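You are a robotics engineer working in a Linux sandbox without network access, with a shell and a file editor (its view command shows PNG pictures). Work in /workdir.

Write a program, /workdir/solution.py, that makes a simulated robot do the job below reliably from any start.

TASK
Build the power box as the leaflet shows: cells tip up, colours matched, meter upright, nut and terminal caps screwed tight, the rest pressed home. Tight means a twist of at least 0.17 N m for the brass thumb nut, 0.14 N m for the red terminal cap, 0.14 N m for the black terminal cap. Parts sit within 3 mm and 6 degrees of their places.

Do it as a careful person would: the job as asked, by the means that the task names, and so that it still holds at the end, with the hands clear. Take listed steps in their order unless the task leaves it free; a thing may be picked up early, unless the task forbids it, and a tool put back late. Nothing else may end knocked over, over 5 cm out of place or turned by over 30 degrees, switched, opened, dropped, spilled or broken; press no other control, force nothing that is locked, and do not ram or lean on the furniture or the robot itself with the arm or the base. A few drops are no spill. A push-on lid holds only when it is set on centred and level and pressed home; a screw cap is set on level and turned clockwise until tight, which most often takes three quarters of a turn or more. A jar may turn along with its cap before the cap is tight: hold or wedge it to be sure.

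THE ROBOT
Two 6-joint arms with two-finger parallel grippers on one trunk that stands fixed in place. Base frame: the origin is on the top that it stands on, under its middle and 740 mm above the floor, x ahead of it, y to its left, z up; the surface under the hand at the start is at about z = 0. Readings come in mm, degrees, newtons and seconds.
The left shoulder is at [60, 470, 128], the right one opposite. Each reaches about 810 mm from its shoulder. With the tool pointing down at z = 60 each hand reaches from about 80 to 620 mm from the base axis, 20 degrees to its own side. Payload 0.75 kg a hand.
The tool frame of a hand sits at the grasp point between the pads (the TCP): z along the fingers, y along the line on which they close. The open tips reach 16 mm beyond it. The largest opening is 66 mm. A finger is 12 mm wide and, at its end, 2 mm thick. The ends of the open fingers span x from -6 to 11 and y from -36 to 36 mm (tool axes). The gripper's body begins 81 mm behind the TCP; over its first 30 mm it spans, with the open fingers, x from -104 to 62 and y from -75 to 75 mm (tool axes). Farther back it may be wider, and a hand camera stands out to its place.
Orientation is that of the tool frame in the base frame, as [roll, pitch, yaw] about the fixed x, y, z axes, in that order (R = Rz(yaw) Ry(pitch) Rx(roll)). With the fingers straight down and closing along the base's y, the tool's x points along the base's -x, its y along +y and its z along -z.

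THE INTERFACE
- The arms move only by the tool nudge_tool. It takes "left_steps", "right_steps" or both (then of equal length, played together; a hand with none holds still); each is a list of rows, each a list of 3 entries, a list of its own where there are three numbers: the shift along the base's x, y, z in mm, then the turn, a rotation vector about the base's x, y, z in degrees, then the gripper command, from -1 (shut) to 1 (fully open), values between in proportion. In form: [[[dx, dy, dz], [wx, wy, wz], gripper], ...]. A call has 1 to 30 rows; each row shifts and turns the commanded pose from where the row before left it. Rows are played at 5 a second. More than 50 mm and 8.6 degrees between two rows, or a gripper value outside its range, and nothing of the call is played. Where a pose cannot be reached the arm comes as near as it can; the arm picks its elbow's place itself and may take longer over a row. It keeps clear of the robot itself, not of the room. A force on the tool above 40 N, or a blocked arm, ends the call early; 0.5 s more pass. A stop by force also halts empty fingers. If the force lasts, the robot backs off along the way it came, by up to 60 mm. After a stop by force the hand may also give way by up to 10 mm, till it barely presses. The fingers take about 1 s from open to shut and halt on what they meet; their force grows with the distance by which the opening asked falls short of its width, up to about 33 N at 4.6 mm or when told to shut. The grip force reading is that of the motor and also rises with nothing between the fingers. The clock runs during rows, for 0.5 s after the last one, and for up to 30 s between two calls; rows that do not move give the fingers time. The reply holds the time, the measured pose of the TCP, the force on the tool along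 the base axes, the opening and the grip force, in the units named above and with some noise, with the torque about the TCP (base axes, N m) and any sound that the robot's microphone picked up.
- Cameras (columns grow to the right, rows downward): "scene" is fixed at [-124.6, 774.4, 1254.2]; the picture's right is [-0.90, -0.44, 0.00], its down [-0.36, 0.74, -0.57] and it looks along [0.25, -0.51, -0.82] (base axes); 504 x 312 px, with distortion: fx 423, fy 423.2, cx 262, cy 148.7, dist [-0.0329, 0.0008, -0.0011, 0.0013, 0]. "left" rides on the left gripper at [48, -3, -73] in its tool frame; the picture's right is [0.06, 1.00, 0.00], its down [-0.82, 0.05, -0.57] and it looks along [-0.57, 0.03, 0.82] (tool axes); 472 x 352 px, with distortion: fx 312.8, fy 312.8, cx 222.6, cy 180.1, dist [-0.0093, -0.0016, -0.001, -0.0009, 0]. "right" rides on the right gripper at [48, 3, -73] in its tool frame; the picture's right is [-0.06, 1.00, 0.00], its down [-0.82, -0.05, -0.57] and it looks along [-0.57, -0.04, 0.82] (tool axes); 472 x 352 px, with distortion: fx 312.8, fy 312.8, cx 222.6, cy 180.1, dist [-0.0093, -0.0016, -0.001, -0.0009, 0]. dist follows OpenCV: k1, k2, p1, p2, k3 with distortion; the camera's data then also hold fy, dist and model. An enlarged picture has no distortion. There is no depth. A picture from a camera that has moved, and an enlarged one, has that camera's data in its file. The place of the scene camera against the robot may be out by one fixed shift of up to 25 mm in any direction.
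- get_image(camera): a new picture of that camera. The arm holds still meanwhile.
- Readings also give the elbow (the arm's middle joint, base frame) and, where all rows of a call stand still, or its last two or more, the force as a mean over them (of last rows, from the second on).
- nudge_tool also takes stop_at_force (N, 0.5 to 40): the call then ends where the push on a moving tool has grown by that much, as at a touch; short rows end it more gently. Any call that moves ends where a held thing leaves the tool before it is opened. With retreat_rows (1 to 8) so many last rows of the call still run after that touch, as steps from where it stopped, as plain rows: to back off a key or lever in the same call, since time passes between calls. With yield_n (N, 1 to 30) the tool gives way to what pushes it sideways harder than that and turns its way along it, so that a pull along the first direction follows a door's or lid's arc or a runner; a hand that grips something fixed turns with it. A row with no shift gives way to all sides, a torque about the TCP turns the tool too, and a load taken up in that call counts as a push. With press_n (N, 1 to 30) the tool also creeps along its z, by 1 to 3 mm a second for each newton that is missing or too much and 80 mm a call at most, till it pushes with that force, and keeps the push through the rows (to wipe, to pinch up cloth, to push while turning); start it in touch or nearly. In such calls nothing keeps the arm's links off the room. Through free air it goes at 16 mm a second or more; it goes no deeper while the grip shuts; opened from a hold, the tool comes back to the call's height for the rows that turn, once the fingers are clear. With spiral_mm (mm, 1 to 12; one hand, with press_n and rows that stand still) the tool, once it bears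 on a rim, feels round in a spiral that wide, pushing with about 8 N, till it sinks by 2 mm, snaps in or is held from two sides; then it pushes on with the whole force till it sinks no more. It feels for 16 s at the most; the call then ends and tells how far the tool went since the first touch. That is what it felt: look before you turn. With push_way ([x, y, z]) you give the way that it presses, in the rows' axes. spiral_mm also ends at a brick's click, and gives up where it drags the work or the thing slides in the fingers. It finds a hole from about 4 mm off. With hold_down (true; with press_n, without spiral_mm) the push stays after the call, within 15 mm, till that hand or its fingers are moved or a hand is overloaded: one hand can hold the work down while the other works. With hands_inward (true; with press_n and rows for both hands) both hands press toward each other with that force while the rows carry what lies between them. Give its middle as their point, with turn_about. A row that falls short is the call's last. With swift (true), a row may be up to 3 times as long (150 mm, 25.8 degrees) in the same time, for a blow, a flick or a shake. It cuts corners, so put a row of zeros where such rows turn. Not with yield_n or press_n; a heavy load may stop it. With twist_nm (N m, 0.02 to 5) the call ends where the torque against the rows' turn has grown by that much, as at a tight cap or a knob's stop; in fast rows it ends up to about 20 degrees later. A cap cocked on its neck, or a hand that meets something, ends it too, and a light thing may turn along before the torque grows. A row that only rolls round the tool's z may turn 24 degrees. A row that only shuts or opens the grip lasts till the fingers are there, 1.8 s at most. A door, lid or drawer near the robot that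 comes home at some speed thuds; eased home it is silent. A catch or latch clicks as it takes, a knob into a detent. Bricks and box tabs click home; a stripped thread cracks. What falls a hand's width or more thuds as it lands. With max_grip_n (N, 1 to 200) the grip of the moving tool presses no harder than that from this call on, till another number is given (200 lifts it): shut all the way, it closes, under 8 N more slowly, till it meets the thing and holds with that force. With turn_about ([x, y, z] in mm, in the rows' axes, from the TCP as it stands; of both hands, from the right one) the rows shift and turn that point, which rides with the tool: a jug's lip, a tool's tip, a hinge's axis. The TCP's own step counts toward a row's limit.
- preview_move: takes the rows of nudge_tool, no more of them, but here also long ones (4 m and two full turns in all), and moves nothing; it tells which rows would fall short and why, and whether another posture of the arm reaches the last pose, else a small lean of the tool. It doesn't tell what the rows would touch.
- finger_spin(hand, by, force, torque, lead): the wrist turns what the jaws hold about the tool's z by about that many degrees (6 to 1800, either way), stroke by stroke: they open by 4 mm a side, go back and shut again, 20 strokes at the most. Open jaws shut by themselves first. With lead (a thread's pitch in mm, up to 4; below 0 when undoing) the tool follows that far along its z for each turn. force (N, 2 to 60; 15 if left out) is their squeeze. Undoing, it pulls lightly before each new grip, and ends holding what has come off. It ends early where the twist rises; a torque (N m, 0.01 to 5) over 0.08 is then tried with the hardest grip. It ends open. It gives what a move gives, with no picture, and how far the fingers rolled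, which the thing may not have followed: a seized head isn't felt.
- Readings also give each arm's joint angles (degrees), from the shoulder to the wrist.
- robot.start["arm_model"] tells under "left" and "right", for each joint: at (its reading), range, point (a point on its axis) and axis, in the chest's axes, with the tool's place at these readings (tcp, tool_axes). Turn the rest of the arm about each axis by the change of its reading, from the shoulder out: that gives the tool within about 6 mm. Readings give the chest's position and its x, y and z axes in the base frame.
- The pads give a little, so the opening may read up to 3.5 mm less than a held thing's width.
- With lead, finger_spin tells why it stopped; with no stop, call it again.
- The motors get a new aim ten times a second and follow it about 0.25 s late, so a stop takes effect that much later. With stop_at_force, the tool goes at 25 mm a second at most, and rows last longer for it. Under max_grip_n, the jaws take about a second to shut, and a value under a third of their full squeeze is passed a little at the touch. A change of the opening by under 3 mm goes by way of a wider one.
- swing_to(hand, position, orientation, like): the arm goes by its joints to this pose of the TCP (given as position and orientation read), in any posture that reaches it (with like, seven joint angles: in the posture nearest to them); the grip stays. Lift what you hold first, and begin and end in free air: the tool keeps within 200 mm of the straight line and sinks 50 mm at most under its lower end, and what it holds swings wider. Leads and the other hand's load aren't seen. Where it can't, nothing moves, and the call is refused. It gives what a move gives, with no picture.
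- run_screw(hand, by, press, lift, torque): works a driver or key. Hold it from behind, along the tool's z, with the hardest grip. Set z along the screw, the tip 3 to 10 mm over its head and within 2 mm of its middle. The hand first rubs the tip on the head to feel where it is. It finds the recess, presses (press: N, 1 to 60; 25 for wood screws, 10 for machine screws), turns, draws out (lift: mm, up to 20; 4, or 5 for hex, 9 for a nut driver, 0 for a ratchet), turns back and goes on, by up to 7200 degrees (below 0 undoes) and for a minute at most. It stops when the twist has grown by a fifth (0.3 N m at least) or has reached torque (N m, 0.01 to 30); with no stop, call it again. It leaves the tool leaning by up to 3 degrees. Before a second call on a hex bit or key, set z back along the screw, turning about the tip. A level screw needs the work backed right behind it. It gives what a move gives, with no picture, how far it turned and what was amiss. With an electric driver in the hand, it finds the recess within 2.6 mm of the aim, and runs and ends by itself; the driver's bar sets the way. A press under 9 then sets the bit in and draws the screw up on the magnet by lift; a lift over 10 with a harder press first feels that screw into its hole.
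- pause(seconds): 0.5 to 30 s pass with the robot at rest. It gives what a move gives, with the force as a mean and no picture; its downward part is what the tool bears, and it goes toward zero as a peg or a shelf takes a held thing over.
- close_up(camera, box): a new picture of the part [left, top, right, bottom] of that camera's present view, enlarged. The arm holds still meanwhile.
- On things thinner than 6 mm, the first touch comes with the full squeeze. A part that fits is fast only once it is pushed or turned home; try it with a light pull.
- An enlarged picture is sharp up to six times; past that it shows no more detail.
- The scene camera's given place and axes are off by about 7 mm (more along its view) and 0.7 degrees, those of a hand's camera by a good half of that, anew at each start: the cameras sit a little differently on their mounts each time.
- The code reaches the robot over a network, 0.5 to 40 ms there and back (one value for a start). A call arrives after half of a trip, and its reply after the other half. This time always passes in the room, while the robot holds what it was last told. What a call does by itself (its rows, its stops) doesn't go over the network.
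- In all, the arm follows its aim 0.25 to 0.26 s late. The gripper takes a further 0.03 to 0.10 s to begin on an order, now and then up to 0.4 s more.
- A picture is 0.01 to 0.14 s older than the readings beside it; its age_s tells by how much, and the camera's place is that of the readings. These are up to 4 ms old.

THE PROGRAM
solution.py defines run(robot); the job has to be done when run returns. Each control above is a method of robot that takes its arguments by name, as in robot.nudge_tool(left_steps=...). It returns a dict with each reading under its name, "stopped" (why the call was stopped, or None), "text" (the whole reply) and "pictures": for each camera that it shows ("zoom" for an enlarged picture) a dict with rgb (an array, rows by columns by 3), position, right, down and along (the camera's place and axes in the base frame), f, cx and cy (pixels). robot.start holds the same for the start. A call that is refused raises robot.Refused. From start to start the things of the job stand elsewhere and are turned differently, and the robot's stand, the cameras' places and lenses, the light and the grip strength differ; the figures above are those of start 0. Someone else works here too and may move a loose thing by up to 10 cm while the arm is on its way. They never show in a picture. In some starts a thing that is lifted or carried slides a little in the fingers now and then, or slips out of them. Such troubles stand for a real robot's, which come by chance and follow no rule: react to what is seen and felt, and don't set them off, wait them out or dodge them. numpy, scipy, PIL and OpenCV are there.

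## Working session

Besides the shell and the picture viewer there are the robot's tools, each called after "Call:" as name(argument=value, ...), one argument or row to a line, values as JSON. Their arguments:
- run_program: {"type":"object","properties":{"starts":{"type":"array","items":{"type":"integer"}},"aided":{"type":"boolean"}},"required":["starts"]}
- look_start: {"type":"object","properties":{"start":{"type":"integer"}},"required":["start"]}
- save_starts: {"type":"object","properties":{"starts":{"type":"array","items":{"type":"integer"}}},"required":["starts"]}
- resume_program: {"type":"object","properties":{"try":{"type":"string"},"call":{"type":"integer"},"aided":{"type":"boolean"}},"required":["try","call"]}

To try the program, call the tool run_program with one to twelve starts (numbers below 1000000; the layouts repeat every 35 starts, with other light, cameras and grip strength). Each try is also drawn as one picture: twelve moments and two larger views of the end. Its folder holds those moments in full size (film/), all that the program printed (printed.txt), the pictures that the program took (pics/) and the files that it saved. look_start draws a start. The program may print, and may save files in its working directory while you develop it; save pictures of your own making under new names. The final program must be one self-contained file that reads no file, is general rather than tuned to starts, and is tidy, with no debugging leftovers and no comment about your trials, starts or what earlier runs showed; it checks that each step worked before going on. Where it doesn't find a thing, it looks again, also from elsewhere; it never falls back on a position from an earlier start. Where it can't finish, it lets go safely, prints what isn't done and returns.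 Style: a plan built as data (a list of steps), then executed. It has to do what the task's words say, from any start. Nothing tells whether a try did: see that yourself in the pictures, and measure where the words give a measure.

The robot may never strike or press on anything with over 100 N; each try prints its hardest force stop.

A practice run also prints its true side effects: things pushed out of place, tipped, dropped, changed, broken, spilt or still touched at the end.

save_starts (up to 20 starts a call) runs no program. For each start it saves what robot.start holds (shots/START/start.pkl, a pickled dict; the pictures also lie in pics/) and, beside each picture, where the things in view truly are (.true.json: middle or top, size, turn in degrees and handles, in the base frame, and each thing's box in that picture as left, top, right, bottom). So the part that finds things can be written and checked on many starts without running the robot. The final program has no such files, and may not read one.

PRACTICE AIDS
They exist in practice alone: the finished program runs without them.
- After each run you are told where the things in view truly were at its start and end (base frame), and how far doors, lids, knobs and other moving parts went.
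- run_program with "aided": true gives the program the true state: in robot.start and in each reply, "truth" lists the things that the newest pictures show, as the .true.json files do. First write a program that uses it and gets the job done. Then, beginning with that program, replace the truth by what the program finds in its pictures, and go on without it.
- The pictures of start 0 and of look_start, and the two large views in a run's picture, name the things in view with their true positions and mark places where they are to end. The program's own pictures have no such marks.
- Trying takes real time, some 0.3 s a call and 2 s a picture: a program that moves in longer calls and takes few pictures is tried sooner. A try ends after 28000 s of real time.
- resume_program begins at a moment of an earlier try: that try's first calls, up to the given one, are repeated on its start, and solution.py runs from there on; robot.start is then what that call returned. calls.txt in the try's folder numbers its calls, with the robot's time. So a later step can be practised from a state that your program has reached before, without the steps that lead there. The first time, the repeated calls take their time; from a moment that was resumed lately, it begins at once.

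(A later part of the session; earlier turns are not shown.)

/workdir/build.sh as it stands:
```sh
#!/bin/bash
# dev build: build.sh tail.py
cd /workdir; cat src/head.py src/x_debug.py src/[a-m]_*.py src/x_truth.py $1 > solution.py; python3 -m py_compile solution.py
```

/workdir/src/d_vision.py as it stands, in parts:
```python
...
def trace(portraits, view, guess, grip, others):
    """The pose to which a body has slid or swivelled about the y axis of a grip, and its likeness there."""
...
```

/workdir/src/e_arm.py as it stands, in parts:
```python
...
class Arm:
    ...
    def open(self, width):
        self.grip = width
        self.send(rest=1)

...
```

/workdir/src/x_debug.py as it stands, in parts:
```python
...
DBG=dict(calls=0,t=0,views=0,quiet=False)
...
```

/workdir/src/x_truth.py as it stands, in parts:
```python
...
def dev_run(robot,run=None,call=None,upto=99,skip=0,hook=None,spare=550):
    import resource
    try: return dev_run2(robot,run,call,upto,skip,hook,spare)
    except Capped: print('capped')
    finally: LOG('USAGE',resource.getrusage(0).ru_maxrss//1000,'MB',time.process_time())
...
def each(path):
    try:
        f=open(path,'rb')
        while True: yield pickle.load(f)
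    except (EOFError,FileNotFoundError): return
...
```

```bash
cd /workdir; ./st 043; Q=1 X='travel|sink|twist' W=240 ./rng 043_266 960 1500 | head -60
```

```text
043_start266: | hoo@969 [974:hood is not where it was s]??tp end@1038
969 ===== 14 hood
969 route knob 41 [('right', '[547.9 -230.5 20.2 | -180.0 -17.5 72.2]', '[365.8 -12.9 135.7 | -179.9 -18.0 38.9]')]
969 route knob 46 [('right', '[547.9 -230.5 20.2 | -180.0 -17.5 72.2]', '[369.7 -15.0 135.7 | -179.9 -18.1 83.9]')]
969 route outlet 31 [('right', '[145.9 -132.5 31.8 | -179.6 8.5 -85.0]', '[338.9 -43.5 133.8 | 179.9 9.0 -126.1]')]
969 route outlet 40 [('right', '[146.0 -132.9 34.8 | -179.6 8.5 -85.0]', '[338.7 -43.9 136.7 | 179.9 9.0 -126.1]')]
969 route meter 36 [('right', '[212.5 -403.9 30.2 | -176.4 -18.6 -173.5]', '[392.1 -55.4 132.1 | -179.9 -18.0 68.9]')]
969 route meter 45 [('right', '[211.1 -402.6 33.9 | -176.9 -10.5 -157.9]', '[393.7 -54.6 135.8 | -179.9 -9.1 84.0]')]
969 route red cap 55 [('right', '[214.6 -288.2 17.4 | 179.4 -36.1 -130.0]', '[345.0 94.0 136.1 | -179.8 -36.0 38.9]')]
969 route red cap 60 [('right', '[214.6 -288.2 17.4 | 179.4 -36.1 -130.0]', '[345.0 94.0 136.1 | -179.8 -36.0 38.9]')]
969 route black cap 60 [('right', '[81.9 -250.4 17.4 | 180.0 -36.3 -46.6]', '[408.3 85.1 136.0 | -179.8 -36.0 68.9]')]
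969 route black cap 66 [('right', '[81.9 -250.4 17.4 | 180.0 -36.3 -46.6]', '[404.7 87.7 136.0 | -179.8 -36.0 38.9]')]
969 route hood 60 [('right', '[384.4 -316.7 134.9 | -179.9 -36.1 85.1]', '[365.7 27.4 146.0 | -179.9 -35.9 -6.1]')]
971 sight view 0 0.64 154 [-0.68 0.74 0.58 0.01 -0.09 0.22] [373.2 27.5 0.1 | -0.0 0.1 -95.8]
974 locate hood view 1 0.03 0.67 known 0.64 best hood 0.09 [-3.07 -2.9 0.12 0.35 -0.01 0.34] [381.9 -310.6 0.6 | 0.4 0.1 -4.5]
974 TROUBLE the hood is not where it was seen 
978 survey 1 ['red cap 0.83 209,-294', 'knob 0.83 549,-225', 'meter 0.76 206,-405', 'outlet 0.83 146,-133', 'wider nut 0.72 452,573', 'wider nut 0.72 451,508', 'black cap 0.61 87,-256', 'tray 0.77 339,246', 'hood 0.54 385,-226 lying']
978 route knob 46 [('right', '[550.9 -227.4 21.5 | 179.6 26.7 -63.0]', '[368.0 -10.8 137.5 | 179.9 27.1 -125.9]')]
978 route knob 51 [('right', '[550.9 -227.4 21.5 | 179.6 26.7 -63.0]', '[368.6 -11.1 137.5 | 179.9 27.1 -110.8]')]
978 route outlet 31 [('right', '[145.9 -132.5 31.8 | -179.6 8.5 -85.0]', '[338.3 -42.9 134.3 | 179.9 9.1 -125.8]')]
978 route outlet 40 [('right', '[146.0 -132.9 34.8 | -179.6 8.5 -85.0]', '[338.0 -43.3 137.2 | 179.9 9.1 -125.8]')]
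978 route meter 37 [('right', '[212.5 -403.9 30.2 | -176.4 -18.6 -173.5]', '[391.5 -54.6 132.7 | -179.9 -18.1 69.2]')]
978 route meter 45 [('right', '[211.4 -403.8 33.9 | -176.6 -9.7 -173.0]', '[391.9 -53.5 136.4 | -179.9 -9.1 69.2]')]
978 route red cap 57 [('right', '[202.7 -289.2 17.5 | 179.8 -35.6 -40.3]', '[343.9 94.6 136.7 | -179.9 -36.1 39.1]')]
978 route red cap 62 [('right', '[202.7 -289.2 17.5 | 179.8 -35.6 -40.3]', '[343.9 94.6 136.7 | -179.9 -36.1 39.1]')]
978 route black cap 60 [('right', '[81.9 -250.4 17.4 | 180.0 -36.3 -46.6]', '[407.2 85.9 136.6 | -179.9 -36.1 69.1]')]
978 route black cap 66 [('right', '[81.9 -250.4 17.4 | 180.0 -36.3 -46.6]', '[403.6 88.5 136.7 | -179.9 -36.1 39.1]')]
978 route hood 40 [('right', '[356.3 -165.0 63.8 | 180.0 -26.9 -64.9]', '[382.2 -220.2 137.7 | 180.0 -26.9 -64.9]')]
980 STUDY hood view 5 0.44 0.06 known 0.54 best hood 0.5 [ 1.2 0.67 -0.13 -0.03 -0. -0.07] [415.3 -287.7 54.7 | -89.9 0.0 25.1]
984 between view 6 0.35 0.05 [ 0.41 0.04 0.47 0.1 -0.1 -0.06]
985 gripped 11.8 of 12
996 survey 1 ['red cap 0.83 209,-294', 'knob 0.83 549,-225', 'meter 0.76 206,-405', 'outlet 0.83 146,-133', 'wider nut 0.72 452,573', 'wider nut 0.72 451,508', 'black cap 0.61 87,-256', 'tray 0.77 339,246', 'hood 0.63 398,-255']
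996 route knob 41 [('right', '[547.9 -230.5 20.2 | -180.0 -17.5 72.2]', '[365.1 -12.2 136.2 | -179.9 -18.1 39.2]')]
996 route knob 46 [('right', '[547.9 -230.5 20.2 | -180.0 -17.5 72.2]', '[369.0 -14.3 136.2 | -180.0 -18.1 84.2]')]
996 route outlet 31 [('right', '[145.9 -132.5 31.8 | -179.6 8.5 -85.0]', '[338.3 -42.9 134.3 | 179.9 9.1 -125.8]')]
996 route outlet 40 [('right', '[146.0 -132.9 34.8 | -179.6 8.5 -85.0]', '[338.0 -43.3 137.2 | 179.9 9.1 -125.8]')]
996 route meter 37 [('right', '[212.5 -403.9 30.2 | -176.4 -18.6 -173.5]', '[391.5 -54.6 132.7 | -179.9 -18.1 69.2]')]
996 route meter 45 [('right', '[211.1 -402.6 33.9 | -176.9 -10.5 -157.9]', '[393.1 -53.8 136.4 | -180.0 -9.1 84.2]')]
996 route red cap 55 [('right', '[214.6 -288.2 17.4 | 179.4 -36.1 -130.0]', '[343.9 94.6 136.7 | -179.9 -36.1 39.1]')]
996 route red cap 60 [('right', '[214.6 -288.2 17.4 | 179.4 -36.1 -130.0]', '[343.9 94.6 136.7 | -179.9 -36.1 39.1]')]
996 route black cap 60 [('right', '[81.9 -250.4 17.4 | 180.0 -36.3 -46.6]', '[407.2 85.9 136.6 | -179.9 -36.1 69.1]')]
996 route black cap 66 [('right', '[81.9 -250.4 17.4 | 180.0 -36.3 -46.6]', '[403.6 88.5 136.7 | -179.9 -36.1 39.1]')]
996 route hood 60 [('right', '[401.9 -263.2 135.1 | -179.7 -35.9 114.9]', '[364.8 28.1 146.6 | -179.9 -36.0 -5.9]')]
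998 sight view 12 0.62 266 [-0.1 -0.39 0.24 -0.1 0.11 -0.1 ] [373.1 27.1 0.4 | -0.1 -0.0 -95.9]
1001 STUDY hood view 13 0.67 0.66 known 0.63 best hood 0.73 [ 2.14 -0.54 0.29 0.09 -0.22 0.16] [400.4 -256.4 0.9 | -0.2 -0.0 25.2]
1005 between view 14 0.67 0.55 [ 0.53 -0.32 0.69 -0.31 -0.13 -0.03]
1006 gripped 11.8 of 12
1010 sight view 15 0.0 0 [ 0. 0. -0.36 0. -0.13 0. ] [373.1 27.1 0.0 | 0.0 0.0 -95.9]
1012 sight view 16 0.0 0 [ 0. 0. -0.36 0. -0.13 0. ] [373.1 27.1 0.0 | 0.0 0.0 -95.9]
1013 gauge view 17 0.69 [-0.17 0.08 -0.04 -0.19 -0. -0. ]
1016 gauge view 18 0.8 [-0. -0.04 -0.08 0. 0. -0. ]
1017 sight view 19 0.0 0 [ 0. 0. -0.36 0. -0.13 0. ] [373.1 27.1 0.0 | 0.0 0.0 -95.9]
1019 over [-1.0 1.2 13.3 | -0.0 0.3 -0.3] [0. 0.] 6.8
1019 TRUTH hood [-0.99 -0.1 14. ] yaw -96.0 tilt 0 [25.0, 163.0] carrier [371.0, 21.0, 53.0] -96.0
1020 SUNK hood 0 5.52 [0.6 0.4 2.5 | -0.4 -0.6 -0.3] drift [0.59 0.37]
1021 > r{2} [366.21 28.05 145.33] F [-0.6 -2.7 3.1] M [-0.17, 0.24, -0.2] w 11.8 24.9 heard: snap
1021 pushed 4.0 [2.0 -0.5 -0.8 | -0.5 -0.9 -0.6] 0.79
1023 gauge view 20 0.79 [ 0.17 -0.12 -0.17 0.69 0.33 -0.13]
1024 sight view 21 0.0 0 [ 0. 0. -0.36 0. -0.13 0. ] [373.1 27.1 0.0 | 0.0 0.0 -95.9]
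1024 entered [-0.4 0.2 -0.8 | -0.0 -0.0 -0.4] ['snap']
1024 TRUTH hood [0. 0. 0.] yaw -96.0 tilt 0 [12.0, 148.0] carrier [371.0, 21.0, 53.0] -96.0
```

```bash
cd /workdir && X='travel|twist|route' W=200 ./rng 039_266 925 968; grep -h "charger" runs/039_start266/log.txt | tail -5 | cut -c1-200; cat ends; ./ends 039 | cut -c1-300
```

```text
925 > r{11} [155.27 -53.75 75.59] F [-1. 1.3 4.4] M [0.0, -0.15, -0.33] w 28.0 0.1 
926 locate charger view 343 0.63 1.0 known 0.72 best charger 0.69 [-0.38 -1.22 -0.61 -0.05 0.14 -0.11] [228.5 -13.9 32.4 | 89.9 0.0 -60.1]
927 > r{1} [155.39 -55.18 74.45] F [-0.3 9.4 -3.9] M [0.03, 0.0, 0.14] w 28.0 0.1 
928 > r{4} [182.59 -40.95 50.67] F [-0.4 -8.7 3.3] M [0.0, -0.17, -0.38] w 28.0 0.1 
930 between view 344 0.64 1.0 [ 0.13 -0. -0.15 -0.15 -0.01 -0.05]
931 > r{1} [182.6 -39.99 51.1 ] F [ 0.1 1.3 -0.6] M [-0.03, 0.08, 0.2] w 15.3 24.6 
931 gripped 15.3 of 16
932 > r{30} [294.71 -39.05 156.56] F [ -2. -10.5 -1.7] M [0.0, -0.07, 0.15] w 15.3 24.9 
933 > r{17} [346.4 -49.56 173.78] F [-2.5 -4.6 0. ] M [-0.27, -0.03, -0.18] w 15.3 25.1 
934 sight view 345 0.0 0 [ 0. 0. -0.25 0.05 0.01 -0. ] [374.1 26.8 0.0 | 0.0 0.0 -96.0]
935 > r{5} [346.69 -49.51 110.77] F [-0.1 2.7 4.1] M [-0.23, 0.18, -0.27] w 15.3 25.3 
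936 sight view 346 0.43 151 [-0.42 -0.41 -0.56 0.17 0.26 0.26] [373.3 26.5 -0.2 | -0.3 0.1 -95.7]
937 gauge view 347 0.73 [-0.67 0.29 0.92 -0.5 -4.33 -0.38]
938 > r{2} [348.48 -52.13 108.23] F [-1.6 -5.5 -4.2] M [0.26, -0.13, 0.21] w 15.3 25.1 
939 > r{3} [347.92 -51.74 92.74] F [0.1 2.1 4.3] M [-0.26, 0.17, -0.22] w 15.3 25.2 
940 gauge view 348 0.8 [ 0.08 -0.04 0.25 -0.06 0.17 0.12]
941 sight view 349 0.44 192 [ 0.43 0.1 -0.64 0. -0.14 0.03] [373.7 26.6 -0.8 | -0.1 0.1 -95.7]
943 over [-1.4 0.2 18.6 | -0.6 0.4 -0.2] [0. 0.] 10.8
943 TRUTH charger [-0.81 2.29 15. ] yaw -96.0 tilt 2 [34.0, 92.0] carrier [371.0, 21.0, 53.0] -96.0
944 > r{4} [346.65 -50.33 86.31] F [-4.1 -7.7 6.6] M [0.14, -0.06, 0.05] w 15.3 25.1 
944 sink 11.57 left 6.42 bearing 5.73
945 > r{2} [345.98 -50.47 84.38] F [2.7 7.9 7.2] M [-0.09, 0.06, -0.23] w 15.3 24.8 
945 SUNK charger 0 0.5 [-0.8 -1.3 11.5 | -0.6 -0.2 0.0] drift [-0.91 -0.57]
946 > r{3} [346.86 -50.39 91.68] F [ 5.8 15.6 -2. ] M [-0.26, 0.15, -0.24] w 15.3 24.6 
946 sink -5.5 left 1.8 bearing -9.89
947 gauge view 350 0.85 [-0.08 -0.04 0.21 0.25 -0.17 -0.12]
948 sight view 351 0.43 145 [-0.01 -0.11 -0.23 -0. -0.21 -0.02] [373.8 26.5 -1.0 | 0.1 0.1 -95.7]
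956 over [-1.2 0.4 19.1 | -0.1 0.4 0.1] [0.3 0.19] 10.8
956 TRUTH charger [-0.81 2.29 16. ] yaw -96.0 tilt 2 [35.0, 92.0] carrier [371.0, 21.0, 53.0] -96.0
957 > r{4} [346.35 -50.54 84.08] F [-2.9 -6.8 4.5] M [-0.07, 0.07, -0.19] w 15.3 25.0 
957 sink 12.09 left 4.6 bearing 3.26
958 > r{2} [346.29 -50.31 83.55] F [-2. -3.2 6.4] M [-0.13, 0.15, -0.22] w 15.3 25.1 
958 sink 4.6 left 4.07 bearing 4.17
959 > r{2} [345.88 -50.35 82.41] F [2.7 7.2 6.5] M [-0.1, 0.03, -0.19] w 15.3 25.0 
959 SUNK charger 1 2.08 [-0.9 -0.6 9.9 | -0.2 -0.4 0.2] drift [-1.19 -0.6 ]
960 > r{2} [345.66 -50.69 81.19] F [-1.3 1.4 12. ] M [-0.31, 0.05, -0.27] w 15.3 25.0 
960 pushed 4.0 [-0.7 -0.6 8.8 | 0.0 -0.1 -0.1] 8.58
961 > r{2} [345.68 -50.7 80.8 ] F [-1.4 2.4 12.1] M [-0.33, 0.09, -0.31] w 15.3 25.0 
961 pushed 4.0 [-0.7 -0.6 8.4 | 0.0 -0.1 -0.2] 8.45
962 > r{2} [344.73 -51. 75.63] F [ 0.5 4.3 14.7] M [-0.13, 0.16, -0.31] w 15.3 24.9 heard: snap
962 pushed 7.5 [-0.4 -1.6 3.2 | 0.0 -0.1 0.3] 10.46
963 > r{1} [344.84 -50.9 75.44] F [ 2.5 8.2 -1.3] M [-0.27, 0.0, -0.16] w 15.3 24.8 
964 gauge view 352 0.77 [-0.17 0. 0.12 -0.06 -1.17 0.25]
965 sight view 353 0.43 197 [-0.3 0.37 0.62 -0.03 0.19 -0.32] [373.9 26.8 -0.5 | -0.1 0.1 -96.0]
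965 entered [-0.3 -0.3 3.1 | 1.3 0.2 0.5] ['snap']
965 TRUTH charger [0.4 0.41 1. ] yaw -96.0 tilt 0 [21.0, 76.0] carrier [371.0, 21.0, 53.0] -96.0
966 > r{1} [344.81 -51.1 75.53] F [ 0.8 -0.1 -2.5] M [0.33, 0.12, 0.19] w 20.2 0.1 
967 > r{5} [319.65 -49.02 115.46] F [ 1.7 3.9 -6.5] M [0.29, 0.12, 0.22] w 20.2 0.0 
967 ===== 14 hood
968 > r{24} [365.32 28. 171.5 ] F [ -5.7 -19.2 -5.4] M [0.22, -0.11, 0.16] w 20.2 0.0 
 943 1011.6   TRUTH charger [-0.81  2.29 15.  ] yaw -96.0 tilt 2 [34.0, 92.0] carrier [371.0, 21.0, 53.0] -96.0
 945 1013.8   SUNK charger 0 0.5 [-0.8 -1.3 11.5 | -0.6 -0.2 0.0] drift [-0.91 -0.57]
 956 1021.0   TRUTH charger [-0.81  2.29 16.  ] yaw -96.0 tilt 2 [35.0, 92.0] carrier [371.0, 21.0, 53.0] -96.0
 959 1024.2   SUNK charger 1 2.08 [-0.9 -0.6 9.9 | -0.2 -0.4 0.2] drift [-1.19 -0.6 ]
 965 1027.7   TRUTH charger [0.4  0.41 1.  ] yaw -96.0 tilt 0 [21.0, 76.0] carrier [371.0, 21.0, 53.0] -96.0
#!/bin/bash
for d in runs/$1*; do echo -n "${d#*start}:"; grep -h ' END ' $d/log.txt | ./py -c "
import sys
l=sys.stdin.read()
print(l.count('snap')-l.count('pop'),end=' ')"; done; echo
245:10 256:10 257:10 260:10 261:10 262:10 263:10 264:10 265:10 266:0 269:9 270:10 
```

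```bash
cd /workdir && ls runs/043_start266 runs/043_start266/film | head -50; grep -h -E "pop|END" runs/043_start266/log.txt runs/039_start266/log.txt | cut -c1-220;  X='travel|twist|route' W=200 ./rng 043_266 1005 1040
```

```text
runs/043_start266:
calls.txt
film
film.png
fits.pkl
log.txt
pics
printed.txt
solution.py
states.pkl
trace.pkl
views.pkl

runs/043_start266/film:
00_715s.png
01_753s.png
02_793s.png
03_793s.png
04_835s.png
05_891s.png
06_961s.png
07_1013s.png
08_1070s.png
09_1070s.png
10_1127s.png
11_1136s.png
1038 1135.5 END ['snap', 'snap', 'snap', 'snap', 'snap', 'snap', 'snap'] 0
1005 between view 14 0.67 0.55 [ 0.53 -0.32 0.69 -0.31 -0.13 -0.03]
1006 > r{1} [ 403.57 -264.3 134.6 ] F [-1. -1.3 3.2] M [-0.05, -0.08, -0.04] w 11.8 25.3 
1006 gripped 11.8 of 12
1007 > r{30} [ 427.84 -150.32 282.7 ] F [-9.4 -9.1 -8.7] M [-0.28, 0.43, -0.03] w 11.8 25.1 
1008 > r{30} [363.23 29.46 285.68] F [-2.6 -9.3 -5.9] M [0.18, -0.28, 0.19] w 11.8 25.0 
1009 > r{3} [362.68 27.27 241.65] F [2.2 8.7 3.5] M [-0.3, 0.01, -0.3] w 11.8 25.5 
1010 sight view 15 0.0 0 [ 0. 0. -0.36 0. -0.13 0. ] [373.1 27.1 0.0 | 0.0 0.0 -95.9]
1011 > r{3} [363.37 28.18 216.98] F [ -8.8 -23.3 -10.7] M [0.14, -0.27, 0.15] w 11.8 24.6 
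1012 sight view 16 0.0 0 [ 0. 0. -0.36 0. -0.13 0. ] [373.1 27.1 0.0 | 0.0 0.0 -95.9]
1013 gauge view 17 0.69 [-0.17 0.08 -0.04 -0.19 -0. -0. ]
1014 > r{1} [365.14 28.1 213.75] F [ 8.7 30.1 4.2] M [-0.32, 0.06, -0.25] w 11.8 25.1 
1015 > r{5} [365.31 28.92 159.73] F [ 5.7 24.3 0.2] M [-0.29, 0.07, -0.21] w 11.8 24.6 
1016 gauge view 18 0.8 [-0. -0.04 -0.08 0. 0. -0. ]
1017 sight view 19 0.0 0 [ 0. 0. -0.36 0. -0.13 0. ] [373.1 27.1 0.0 | 0.0 0.0 -95.9]
1019 over [-1.0 1.2 13.3 | -0.0 0.3 -0.3] [0. 0.] 6.8
1019 TRUTH hood [-0.99 -0.1 14. ] yaw -96.0 tilt 0 [25.0, 163.0] carrier [371.0, 21.0, 53.0] -96.0
1020 > r{4} [366.87 28.73 148.63] F [-1.5 -4.2 -0.6] M [-0.07, 0.02, 0.0] w 11.8 24.8 
1020 sink 10.35 left -0.48 bearing -2.34
1020 SUNK hood 0 5.52 [0.6 0.4 2.5 | -0.4 -0.6 -0.3] drift [0.59 0.37]
1021 > r{2} [366.21 28.05 145.33] F [-0.6 -2.7 3.1] M [-0.17, 0.24, -0.2] w 11.8 24.9 heard: snap
1021 pushed 4.0 [2.0 -0.5 -0.8 | -0.5 -0.9 -0.6] 0.79
1022 > r{1} [366.11 28.05 145.22] F [ 5.7 18.6 1.5] M [-0.36, -0.02, -0.31] w 11.8 25.0 
1023 gauge view 20 0.79 [ 0.17 -0.12 -0.17 0.69 0.33 -0.13]
1024 sight view 21 0.0 0 [ 0. 0. -0.36 0. -0.13 0. ] [373.1 27.1 0.0 | 0.0 0.0 -95.9]
1024 entered [-0.4 0.2 -0.8 | -0.0 -0.0 -0.4] ['snap']
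1024 TRUTH hood [0. 0. 0.] yaw -96.0 tilt 0 [12.0, 148.0] carrier [371.0, 21.0, 53.0] -96.0
1025 > r{1} [366.11 28.05 145.32] F [ 6. 18.1 1.7] M [-0.22, 0.13, -0.21] w 16.7 0.1 
1026 > r{5} [340.73 32.29 186.21] F [-1.9 -7.2 -6.6] M [0.3, 0.05, 0.22] w 16.7 0.0 
1027 > r{3} [366.98 26.83 183.16] F [ -7.1 -21. -4.4] M [-0.25, -0.03, -0.25] w 16.7 0.0 
1028 > r{1} [367.22 27.31 183.24] F [ -4.7 -13.3 -1.6] M [-0.2, 0.24, -0.18] w 0.0 19.6 
1029 > r{2} [367.01 27.7 171.27] F [ 8.5 26.3 3.5] M [-0.2, 0.21, -0.2] w 0.0 19.5 
1031 sink 11.56 left 3.17 bearing 2.06
1032 > r{2} [366.59 29.35 163.04] F [ -7.4 -21.1 0.6] M [0.24, 0.09, 0.14] w 0.0 18.7 
1032 sink 3.17 left 3.1 bearing 5.29
1033 > r{2} [366.46 29.17 162.9 ] F [ 0.7 7.3 15. ] M [-0.16, 0.31, -0.25] w 0.0 19.0 
1034 > r{2} [366.47 29.2 162.84] F [ -4. -11.2 14.8] M [0.4, 0.19, 0.3] w 0.0 19.7 
1035 > r{2} [366.18 29.42 162.77] F [ -2.5 -10.3 18.9] M [0.42, 0.18, 0.29] w 0.0 19.8 
1035 PRESSED hood [1.34 0.89 0.95] []
1036 > r{1} [366.11 29.79 162.54] F [ 4.2 17.6 3.6] M [-0.18, 0.03, -0.24] w 0.0 19.5 
1037 > r{4} [346.87 33.29 188.79] F [ -3. -12.8 -6.6] M [0.29, 0.06, 0.23] w 0.0 19.7 
1038 > r{14} [ 378.44 -409.79 292.45] F [10.1 -0.1 4.9] M [-0.14, -0.07, -0.01] w 0.0 19.7 
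1038 END ['snap', 'snap', 'snap', 'snap', 'snap', 'snap', 'snap'] 0
1038 USAGE 229 MB 13.37
```

```bash
cd /workdir && ls runs/043_start266/pics | head; cat src/x_debug.py; cat tr.py | head -30; cat audit.py
```

```text
1026_left.json
1026_left.png
1027_right.json
1027_right.png
1029_zoom.json
1029_zoom.png
1032_zoom.json
1032_zoom.png
1034_zoom.json
1034_zoom.png
import time,pickle,re
np.set_printoptions(suppress=True,precision=2,linewidth=200)
DBG=dict(calls=0,t=0,views=0,quiet=False)
class Capped(BaseException): pass
def LOG(*a):
    if DBG['quiet']: return
    with open('log.txt','a') as f: print('%4d %6.1f'%(DBG['calls'],DBG['t']),*[round(float(x),2) if isinstance(x,float) else x for x in a],file=f)
def TRACE(arm,control,arguments):
    DBG['calls']+=1;DBG['t']=arm.reply['t']
    if DBG['calls']>DBG.get('cap',1e9): LOG('CAPPED');raise Capped
    extra=[l for l in arm.reply['text'].split('\n') if l.strip() and 'joints allow' not in l and not re.match(r'(t|left_[a-z_ ]+|right_[a-z_ ]+|chest \w+):',l)]
    with open('trace.pkl','ab') as f: pickle.dump(dict(call=DBG['calls'],hand=arm.hand,control=control,args=arguments,aim=arm.aim.copy(),q=arm.q.copy(),held=arm.held and arm.held.kind.name,tag=DBG.get('tag'),reply={k:v for k,v in arm.reply.items() if k not in('pictures','truth')}),f)
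    a={k:(len(v) if k.endswith('steps') else v) for k,v in arguments.items()}
    LOG('      >',control[:6],a,arm.tool[:3,3],'F',arm.force,'M',arm.reply[arm.hand+'_torque'],'w',arm.opening,arm.reply[arm.hand+'_grasp_force'],'STOP '+arm.reply['stopped'] if arm.reply['stopped'] else '',' / '.join(extra)[:400])
def KEEP(arm,view):
    DBG['calls']+=1;view.number=DBG['views'];DBG['views']+=1
    with open('views.pkl','ab') as f:
        pickle.dump(dict(png=cv2.imencode('.png',view.rgb)[1],f=view.f,cx=view.centre[0]+PIXEL_ORIGIN,cy=view.centre[1]+PIXEL_ORIGIN,right=view.read[:3,0],down=view.read[:3,1],along=view.read[:3,2],position=view.read[:3,3],q=view.q,opening=view.opening,hand=arm.hand,errors=arm.errors.copy(),given=arm.given_mount,bias=arm.bias,reading=view.reading,call=DBG['calls'],tag=DBG.get('tag')),f)
def PS(T):
    return '[%.1f %.1f %.1f | %.1f %.1f %.1f]'%(*T[:3,3],*Rotation.from_matrix(T[:3,:3]).as_euler('xyz',degrees=True))
import warnings;warnings.filterwarnings('ignore','Gimbal')
def FIT(view,kind,T):
    if DBG['quiet']: return
    with open('fits.pkl','ab') as f: pickle.dump((view.number,kind.name,T),f)
def wrap(a, period=360.0): return (a + period / 2) % period - period / 2
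import pickle,sys,numpy as np
np.set_printoptions(suppress=True,precision=1,linewidth=220)
r,a,b=sys.argv[1].replace('_','_start'),int(sys.argv[2]),int(sys.argv[3])
f=open(f'runs/{r}/trace.pkl','rb')
try:
    while True:
        d=pickle.load(f)
        if a<=d['call']<=b:
            h=d['hand'];R=d['reply'];rows=d['args'].get(h+'_steps',[]);s=np.sum([x[0] for x in rows],0);w=np.sum([x[1] for x in rows],0)
            print(d['call'],len(rows),s,w,'pos',np.array(R[h+'_position']),'q',d['q'],'aim-q',d['aim']-d['q'],'w',R[h+'_opening'],(R['stopped'] or '')[:20],[l[7:40] for l in R['text'].split('\n') if l.startswith('heard')] or '')
except EOFError: pass
exec(open('/workdir/dev.py').read())
def paths(run):
    S=list(each(f'/workdir/runs/{run}/states.pkl'));last={};B=None;k=-1
    for d in each(f'/workdir/runs/{run}/trace.pkl'):
        h=d['hand'];prev=last.get(h);last[h]=d
        while k+1<len(S) and S[k+1]['calls']<d['call']: k+=1;B=state(run,S[k]['calls'])
        if B is None or prev is None or S[k]['step']>19: continue
        arm=B.arms[HANDS.index(h)];T=arm.order(prev['aim']);Q=[]
        for a,w,g in d['args'][h+'_steps']:
            for f in(.5,.5): T=pose(rot(np.array(w)*f)@T[:3,:3],T[:3,3]+np.array(a)*f);q=ik(h,T);Q.append(q+arm.sag(q))
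        yield B,PLAN[S[k]['step']],arm,d,prev,Q
if __name__=='__main__':
  for run in sorted(os.path.basename(r) for a in sys.argv[1:] for r in glob.glob(f'/workdir/runs/{a.replace("_","_start")}*')):
    for B,step,arm,d,prev,Q in paths(run):
        if norm(arm.tool_at(prev['q'])[:3,3]-arm.tool_at(d['q'])[:3,3])<15 and np.abs(prev['q']-d['q']).max()<20: continue
        things=[t for t in B.things if t.kind.name!=step.part and t.shape is not TRAY];op=d['reply'][arm.hand+'_opening']
        cl=np.vstack([apply(t.T,t.shape.cloud) for t in things]).astype(np.float32);own=np.concatenate([[i]*len(t.shape.cloud) for i,t in enumerate(things)])
        R=[B.room(cl,arm.tool_at(q),op) for q in Q];i=int(np.argmin(R))
        if R[i]<float(os.environ.get('L',4)):
            L=apply(inv(arm.tool_at(Q[i])),cl);j=gripper_distance(L,op).argmin()
            if L[j,2]<-35: print(run,d['call'],step.part,'room %.1f'%R[i],f'{i}/{len(Q)}',things[own[j]].kind.name,L[j].round(),flush=True)
```

View /workdir/runs/043_start266/film.png

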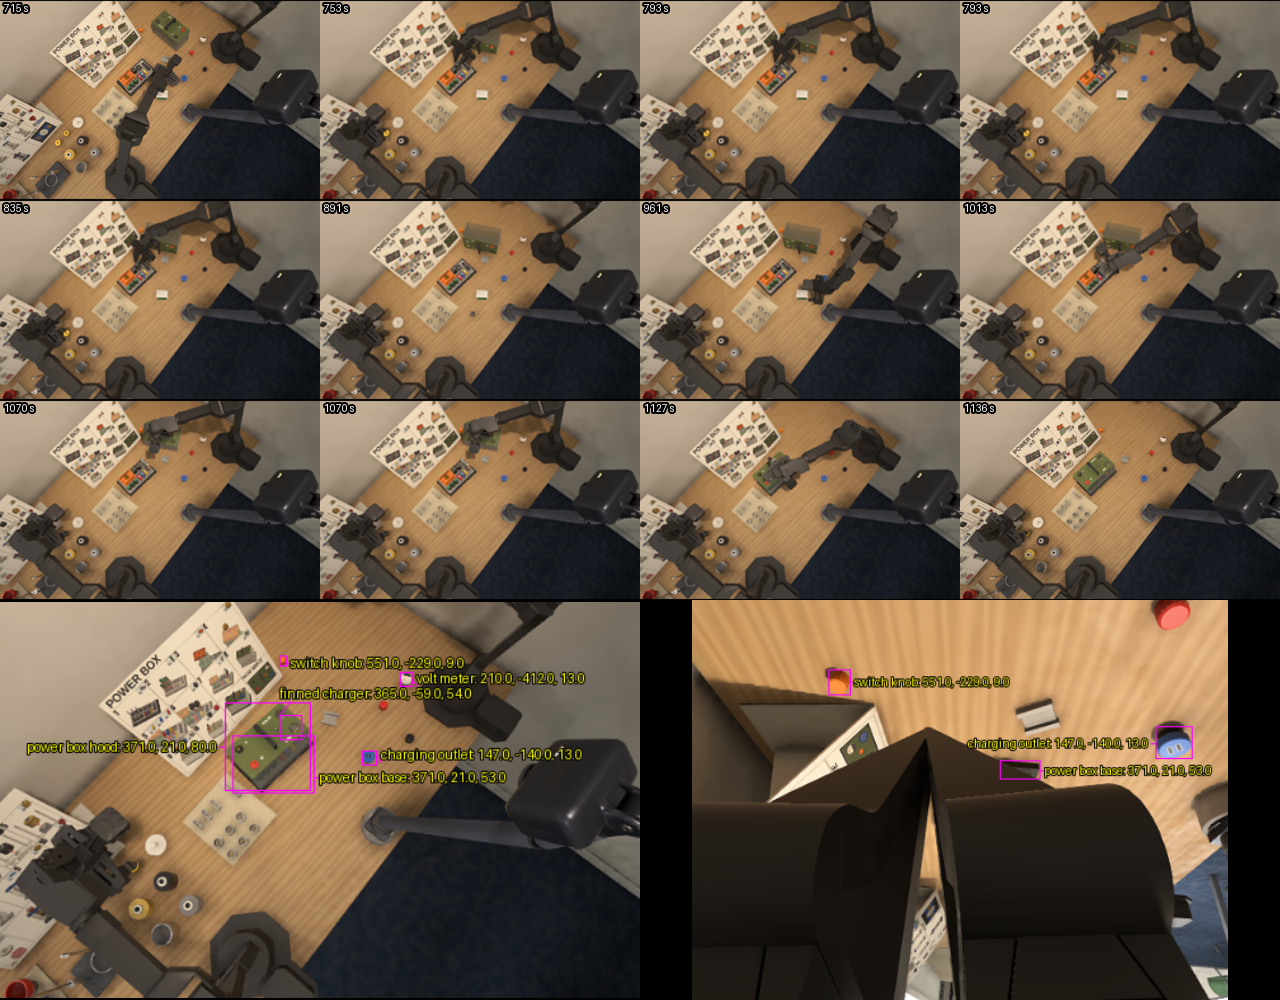

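```bash
cd /workdir && cat > /tmp/tail.py <<'EOF'
def run(robot):
    def tell(tag):
        r=robot.get_image(camera='scene');print(tag,[(t['centre'],t['foot_top_z'],t['tilt']) for t in r['truth'] if 'charger' in t['name']],flush=True)
    tell('start')
    global TRACE
    old=TRACE
    def TRACE(*a):
        old(*a)
        if DBG['calls'] in (970,973,1007,1015,1020,1021,1022,1026,1032,1035,1038): tell(DBG['calls'])
    dev_run(robot,'039_start266',967,15)
EOF
./build.sh /tmp/tail.py
```

```text
(no output)
```

Call:
resume_program(
  try="039_start266",
  call=967,
  aided=true,
)

```text
start 266: the program ran to its end; ended at 1134 s after 74 calls; force stops 0; side effects: none; picture: runs/044_start266/film.png
truly, at the start (base frame, mm): power box base middle [371.0, 20.0, 53.0], turned -96.0 degrees; battery cell middle [182.0, 129.0, 33.0], turned 152.0 degrees; battery cell middle [512.0, 293.0, 33.0], turned -61.0 degrees; battery cell middle [570.0, 327.0, 33.0], turned 143.0 degrees; battery cell middle [121.0, 135.0, 33.0], turned -44.0 degrees; battery cell middle [252.0, 159.0, 38.0], turned 42.0 degrees; contact plate middle [313.0, -170.0, 14.0], turned -66.0 degrees; brass thumb nut middle [455.0, -138.0, 8.0], turned 161.0 degrees; red fuse middle [191.0, 220.0, 17.0], turned -45.0 degrees; blue fuse middle [85.0, -15.0, 17.0], turned -134.0 degrees; yellow fuse middle [265.0, 3.0, 17.0], turned -80.0 degrees; relay middle [165.0, 269.0, 18.0], turned 107.0 degrees; relay middle [478.0, 229.0, 13.0], turned -71.0 degrees; finned charger middle [186.0, 14.0, 8.0], turned -54.0 degrees; power box hood middle [387.0, -314.0, 68.0], turned -4.0 degrees; volt meter middle [210.0, -412.0, 13.0], turned 23.0 degrees
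truly, at the end (base frame, mm): power box base middle [371.0, 21.0, 53.0], turned -96.0 degrees; battery cell middle [351.0, 101.0, 52.0], turned 108.0 degrees; battery cell middle [349.0, 74.0, 52.0], turned -71.0 degrees; battery cell middle [402.0, 69.0, 52.0], turned 156.0 degrees; battery cell middle [346.0, 49.0, 52.0], turned -66.0 degrees; battery cell middle [405.0, 95.0, 52.0], turned -37.0 degrees; contact plate middle [376.0, 72.0, 89.0], turned 85.0 degrees; brass thumb nut middle [376.0, 72.0, 100.0], turned 98.0 degrees; red fuse middle [343.0, 18.0, 38.0], turned -96.0 degrees; blue fuse middle [341.0, -3.0, 38.0], turned 84.0 degrees; yellow fuse middle [339.0, -24.0, 38.0], turned -96.0 degrees; finned charger middle [365.0, -59.0, 54.0], turned -96.0 degrees; power box hood middle [371.0, 21.0, 80.0], turned -96.0 degrees; volt meter middle [210.0, -412.0, 13.0], turned 23.0 degrees; charging outlet middle [147.0, -140.0, 13.0], turned 125.0 degrees; switch knob middle [551.0, -229.0, 9.0], turned -145.0 degrees
start [([365.0, -59.0, 54.0], [21.0, 88.0], 11)]
970 [([365.0, -59.0, 54.0], [21.0, 88.0], 11)]
973 [([365.0, -59.0, 54.0], [21.0, 88.0], 11)]
1007 [([365.0, -59.0, 54.0], [21.0, 88.0], 11)]
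1022 [([365.0, -59.0, 54.0], [21.0, 88.0], 11)]
1026 [([365.0, -59.0, 54.0], [21.0, 88.0], 11)]
1032 [([365.0, -59.0, 54.0], [21.0, 88.0], 11)]
```

```bash
cd /workdir && ./py tr.py 039_266 961 968; cat > /tmp/q.py <<'EOF'
exec(open('/workdir/dev.py').read())
for d in each('/workdir/runs/039_start266/trace.pkl'):
    if d['call'] in (966,967): print(d['reply']['text']);print(d['args'])
EOF
./py /tmp/q.py; sed -n 95,294p src/e_arm.py
```

```text
961 2 [-0.  -0.2 -1.2] [0. 0. 0.] pos [345.1 -39.   90.2] q [ 69.5  27.6  85.6 -41.6  61.6  88.3] aim-q [-0.   1.4  1.2  0.3 -0.8  0.3] w 15.3  
962 2 [-1.5 -2.3 -9.5] [-1.   0.6 -0.1] pos [344.  -39.1  84.9] q [ 69.6  27.7  86.3 -41.9  60.6  88.6] aim-q [-0.1  2.1  0.7  0.8  0.2  0.1] w 15.3  ['snap']
963 1 [ 3.   5.9 23.4] [ 2.4 -1.7  0.6] pos [344.1 -39.   84.7] q [ 69.6  27.8  86.3 -41.9  60.6  88.6] aim-q [ 0. -0.  0.  0.  0. -0.] w 15.3  
966 1 [0 0 0] [0 0 0] pos [344.1 -39.2  84.8] q [ 69.6  27.8  86.3 -41.9  60.7  88.6] aim-q [ 0.  -0.   0.  -0.  -0.1 -0.1] w 20.2  
967 5 [-23.7   1.4  47.6] [ 1.3 -0.5 -0.7] pos [319.9 -38.5 125.5] q [ 72.6  23.6  85.1 -40.5  66.6  88.1] aim-q [-0.  -0.5 -0.7  0.1  0.2 -0.4] w 20.2  
968 24 [42.  70.5 46.3] [-120.     1.9  132.7] pos [361.9  34.9 183.4] q [  72.1   42.4   43.6  -41.5   85.  -104.7] aim-q [ 0.1  0.5  0.8 -0.5 -0.6  0.4] w 20.2  
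t: 1029.0
left_position: [374.9, 420.8, 281.0]
left_orientation: [171.8, 14.6, 88.2]
left_force: [0.3, -0.6, -0.1]
left_mean force: [0.06, -0.48, -0.01]
left_torque: [-0.02, -0.03, 0.02]
left_opening: 65.9
left_grasp_force: 0.0
left_joint angles: [-0.3, -13.0, 0.0, 95.6, 14.7, 89.5, -90.2]
left_elbow: [49.9, 470.0, 434.1]
right_position: [344.1, -39.2, 84.8]
right_orientation: [-177.3, 37.5, -178.6]
right_force: [0.8, -0.1, -2.5]
right_mean force: [1.28, 3.23, -2.96]
right_torque: [0.33, 0.12, 0.19]
right_opening: 20.2
right_grasp_force: 0.1
right_joint angles: [69.6, 27.8, 0.0, 86.3, -41.8, 60.7, 88.5]
right_elbow: [126.9, -290.1, 366.0]
right joints allow a turn about the tool's z of: [80.0, -260.0]
chest position: [-0.0, 0.0, 127.9]
chest axes: [[1.0, 0.0, 0.0], [0.0, 1.0, 0.0], [0.0, 0.0, 1.0]]
{'right_steps': [[[0, 0, 0], [0, 0, 0], -0.3848484848484848]]}
t: 1030.5
left_position: [374.9, 420.8, 281.1]
left_orientation: [171.8, 14.6, 88.2]
left_force: [-0.6, 0.1, 0.3]
left_torque: [0.01, -0.01, 0.01]
left_opening: 65.9
left_grasp_force: 0.1
left_joint angles: [-0.3, -13.0, 0.0, 95.6, 14.7, 89.5, -90.2]
left_elbow: [49.9, 470.0, 434.1]
right_position: [319.9, -38.5, 125.5]
right_orientation: [-178.0, 37.9, -179.7]
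right_force: [1.7, 3.9, -6.5]
right_torque: [0.29, 0.12, 0.22]
right_opening: 20.2
right_grasp_force: 0.0
right_joint angles: [72.6, 23.6, 0.0, 85.1, -40.4, 66.5, 88.0]
right_elbow: [112.0, -303.1, 379.0]
right joints allow a turn about the tool's z of: [80.0, -260.0]
chest position: [-0.0, 0.0, 127.9]
chest axes: [[1.0, 0.0, 0.0], [0.0, 1.0, 0.0], [0.0, 0.0, 1.0]]
{'right_steps': [[[-4.122304731938868, 2.004953130760093, 15.063337519896152], [1.0174606538674795, -0.3099479530745313, -0.0935680022186282], -0.3848484848484848], [[-5.867651186927958, -0.1599145087934275, 9.686537776507095], [0.05630304870347731, -0.049664089551369736, -0.1373451191949957], -0.3848484848484848], [[-5.873521566790146, -0.17980047387045772, 9.683750740046463], [0.06762456902768618, -0.04576346349979088, -0.1523838158520732], -0.3848484848484848], [[-5.8386496744832925, -0.11606523441164995, 9.707060614327446], [0.07097327233059349, -0.05073462510042109, -0.16081000651441396], -0.3848484848484848], [[-1.9709238109722946, -0.10513949886106388, 3.4588920957400546], [0.06360762389363352, -0.047811399868253196, -0.10615457474363908], -0.3848484848484848]]}

    def lag(self, q):
        """How far short of its aim friction stops each joint; at the shoulder it grows with the load."""
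        return LAG + 0.55 * self.sag(q) * np.eye(6)[1]

    def bearing(self):
        """The force with which the tool bears down, after a move downward."""
        lever = links(self.hand, self.q)[1] - SHOULDER[self.hand]
        return -(np.cross(lever, self.force) + self.torque) @ rz(self.q[0])[:, 1] / norm(lever[:2]) - 3.2

    def order(self, aim):
        """The pose to ask for so that the joints aim at these angles."""
        return fk(self.hand, aim - self.sag(aim))

    def ask(self, control, **arguments):
        """Calls the robot and notes what its microphone picked up."""
        try:
            reply = getattr(self.robot, control)(**arguments)
        except self.robot.Refused as refusal:
            raise Failed(f"the robot refused a call: {refusal}") from refusal
        for line in reply["text"].splitlines():
            self.heard += re.findall("snap|pop|thud|crack", line) if line.startswith("heard: ") else []
        return reply

    def call(self, control, **arguments):
        self.note(self.ask(control, **arguments))
        if self.stopped:
            self.aim = self.q + self.sag(self.q) * bool(self.reply["stopped"])
            self.axis = self.order(self.aim)[:3, 2]
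        TRACE(self, control, arguments)  #DBG
        if self.held and (self.opening < self.bite - 5 or "left the tool" in self.stopped):
            self.held.T = self.tool @ self.hold
            thing, self.held = self.held, None
            raise Lost(thing, "slipped out of the fingers")

    def send(self, aims=(), rest=0, **limits):
        """Plays joint aims as rows and tells whether they all ran."""
        rows, command = [], self.command
        for aim in aims:
            step, turn = gap(self.order(self.aim), self.order(aim))
            count = int(max(norm(step) / 49.5, norm(turn) / 8.5)) + 1
            rows += [[(step / count).tolist(), (turn / count).tolist(), command]] * count
            self.aim, self.axis = np.array(aim), rot(turn) @ self.axis
        rows += [[[0, 0, 0], [0, 0, 0], command]] * rest
        for first in range(0, len(rows), 30):
            self.call("nudge_tool", **{self.hand + "_steps": rows[first:first + 30]}, **limits)
            if self.stopped:
                return False
        return True

    def anchor(self, before):
        """After a move in free air, the joints' friction tells where their aims must lie."""
        went, lag, lead = self.q - before, self.lag(self.q), self.aim - self.q
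        likely = np.where(np.abs(went) > 0.2, lag * np.sign(went), np.clip(lead, -lag - STICK, lag + STICK))
        self.aim = self.q + likely + 0.65 * np.clip(lead - likely, -1.2, 1.2)
        self.axis = unit(6 * self.axis + self.order(self.aim)[:3, 2])

    def timetable(self, stations, pace=1.0):
        """One joint aim for each row on the way through the stations, easing off and in."""
        dense = np.vstack([self.q] + [np.linspace(a, b, int(np.abs(b - a).max() / 3) + 2)[1:]
                                      for a, b in zip([self.q, *stations], stations)])
        tools = [fk(self.hand, q) for q in dense]
        rows = np.cumsum([0] + [max(norm(step) / ROW_SHIFT, norm(turn) / ROW_TURN, 1e-6) / pace
                                for step, turn in map(gap, tools, tools[1:])])
        count = int(rows[-1] + 2.05) if rows[-1] > 0.4 else 1
        speeds = np.minimum.reduce([np.ones(count), 0.6 + np.arange(count), 0.35 + 0.65 * np.arange(count)[::-1]])
        marks = np.cumsum(speeds) / speeds.sum() * rows[-1]
        return np.column_stack([np.interp(marks, rows, column) for column in dense.T])

    def follow(self, stations, pace=1.0, rest=0):
        """Goes through joint positions in free air."""
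        aims = self.timetable(stations, pace)
        before = aims[-3].copy() if len(aims) > 2 else self.q
        aims += [self.lag(q) for q in aims] * np.clip(np.diff(aims, axis=0, prepend=[self.q]) / 0.15, -1, 1)
        if not self.send(aims, rest):
            raise Failed(f"the {self.hand} arm was stopped: {self.stopped}")
        self.anchor(before)

    def line(self, T, start=None):
        """Joint positions along the straight way to a tool pose."""
        start = self.tool if start is None else start
        count = int(norm(T[:3, 3] - start[:3, 3]) / 15) + 1
        return [self.joints_for(blend(start, T, (i + 1) / count)) for i in range(count)]

    def miss(self, q, T, point):
        """Shift and turn from the tool at q to the pose T, for a point of the tool; and their slopes by joint."""
        here = self.tool_at(q)
        slopes = [change_between(here, self.tool_at(q + 0.01 * way), point) * 100 for way in np.eye(6)]
        return change_between(here, T, point), np.column_stack(slopes)

    def settle(self, T, across=0.8, up=1.5, turn=1.2, point=(0, 0, 0), sinking=False, tries=8):
        """Servos onto a pose, each time with the joints that promise most, and keeps over what it comes to bear on.
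        Sinking leaves height to the shoulder."""
        allowed = np.array([across, across, up, turn, turn, turn])
        joints = (0, 2, 3, 4, 5) if sinking else range(6)
        for _ in range(tries):
            if self.bearing() > 10:
                T = shift(z=max(0.0, 1 - change_between(self.tool, T, point)[2])) @ T
            miss, slopes = self.miss(self.q, T, point)
            if sinking:
                along = slopes[:, 1] / slopes[2, 1]
                miss, slopes = miss - along * miss[2], slopes - np.outer(along * [1, 1, 0, 1, 1, 1], slopes[2])
            LOG("   settle", miss)  #DBG
            miss, slopes = miss / allowed, slopes / allowed[:, None]
            if norm(miss[:2]) < 1 and np.abs(miss).max() < 1:
                return True
            choices = []
            for some in (list(c) for count in range(1, 7) for c in itertools.combinations(joints, count)):
                step = np.zeros(6)
                step[some] = np.linalg.lstsq(slopes[:, some], miss, rcond=None)[0]
                step = np.sign(step) * np.clip(np.abs(step), STICK, 6)
                choices.append((norm(miss - slopes @ step) ** 2 + np.sum((slopes * SCATTER)[:, some] ** 2), step))
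            step, before = min(choices, key=lambda choice: choice[0])[1], self.q
            ahead = np.maximum(np.abs(step) + self.lag(before), (self.aim - before) * np.sign(step) + 0.1)
            if not self.send([before + np.sign(step) * ahead]):
                raise Failed(f"the {self.hand} arm was stopped: {self.stopped}")
            self.anchor(before)
        return False

    def strain(self, q, force, point):
        """How far the aims must lie beyond q for a point of the tool to exert a force."""
        slopes = self.miss(q, np.eye(4), point)[1][:3]
        strain = np.degrees(np.degrees(force @ slopes) / 1000 / STIFFNESS)
        return strain + np.clip(strain, -self.lag(q), self.lag(q))

    def push(self, force, point, T=None, rows=2):
        """Presses down with a point of the tool, where it is or on the way to a pose."""
        q = self.q if T is None else self.joints_for(T)
        return self.send(np.linspace(self.aim, q + self.strain(q, -EZ * force, point), rows + 1)[1:])

    def roll(self, degrees, pace=23.0, **limits):
        """Turns the last joint alone, clockwise as the hand looks, and tells whether it got all the way."""
        count = int(abs(degrees) / pace) + 1
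        self.aim = self.aim + np.eye(6)[5] * degrees
        row = [[0, 0, 0], (self.axis * degrees / count).tolist(), self.command]
        self.call("nudge_tool", **{self.hand + "_steps": [row] * count}, **limits)
        return not self.stopped

    def sink(self, distance):
        """Lowers the tool by the shoulder alone, so that no other joint breaks loose; tells whether it met nothing."""
        level, rate = self.tool[2, 3] - distance, self.miss(self.q, self.tool, np.zeros(3))[1][2, 1]
        for extra in (0, 1, 3):
            way = np.eye(6)[1] * ((self.lag(self.q)[1] - extra / rate) * np.sign(distance) - distance / rate)
            self.send(np.linspace(self.q, self.q + way, int(abs(distance) / 5) + 3)[1:])
            left = self.tool[2, 3] - level
            LOG("   sink", distance, "left", left, "bearing", self.bearing())  #DBG
            if left * np.sign(distance) < 1.2 or self.bearing() > 3.5:
                return left < 1.2
            distance = left
        return False

    def release(self, slack):
        self.held = None
        self.open(min(self.opening + 1 + slack, WIDEST))

    def open(self, width):
        self.grip = width
        self.send(rest=1)

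    def look(self, point=None, span=None):
        """A picture of the whole view, or of span mm around a point."""
        size = self.lens.size
        half, centre = size / 2, size / 2
        if point is not None:
            self.lens.camera = self.tool @ self.mount()
            half = half * np.clip(span * self.lens.scale(point) / size[1], 1 / 6, 1)
            centre = np.clip(self.lens.project(point), half, size - half)
        frame = np.round(np.concatenate([centre - half, centre + half])).astype(int).tolist()
        view = View(self.ask("close_up", camera=self.hand, box=frame)["pictures"]["zoom"])
        view.arm, view.reading, view.opening = self, self.q, self.opening
        self.q = self.adopt(view).q
        KEEP(self, view)  #DBG
        return view

    def adopt(self, view):
        """Gives one of this arm's pictures its joint angles, its true camera pose and its finger mask."""
        view.q = self.refined(view.reading, self.bias @ view.read @ inv(self.given_mount))
        view.camera, view.hidden = self.mount(), np.zeros_like(view.hidden)
        for hull in Jaws(view.opening).hulls():
            outline = cv2.convexHull(np.round(view.project(hull)).astype(np.int32))
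            cv2.fillConvexPoly(view.hidden, outline, 1)
            cv2.polylines(view.hidden, [outline], True, 1, int(5 + view.f / 150))
        view.camera = self.tool_at(view.q) @ self.mount()
        return view

    def gazes(self, point, distances, slants):
        """Joint positions, high over the table, at which the camera looks at a point; and the camera's poses."""
        mount, tools = self.mount(), []
        for turn, slant, roll in itertools.product(range(-75, 76, 25), slants, range(-90, 91, 45)):
            R = rz(heading(point - SHOULDER[self.hand]) + turn) @ ry(35 - slant) @ DOWN
            R = rot(R @ mount[:3, 2] * roll) @ R
            tools += [pose(R, point - R @ (mount[:3, 2] * distance + mount[:3, 3])) for distance in distances]
        tools = np.array(tools)
        q = self.joints_for(tools)
        x, y, z = np.moveaxis(tools[:, :3, :3] @ np.vstack([BODY_CORNERS, TIP_CORNERS]).T + tools[:, :3, 3:], 1, 0)
        free = (z > np.where(x > 430, 290, 190)) & (np.hypot(x, y) > 120) & (np.abs(y) < 540) & (x > 0) & (x < 540)
        safe = free.all(1) & (self.leeway(q) > 3) & (trunk_room(tools) > 25) & (q[:, 1] > -18) & (tools[:, 2, 2] < -0.5)
        return q[safe], tools[safe] @ mount
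```

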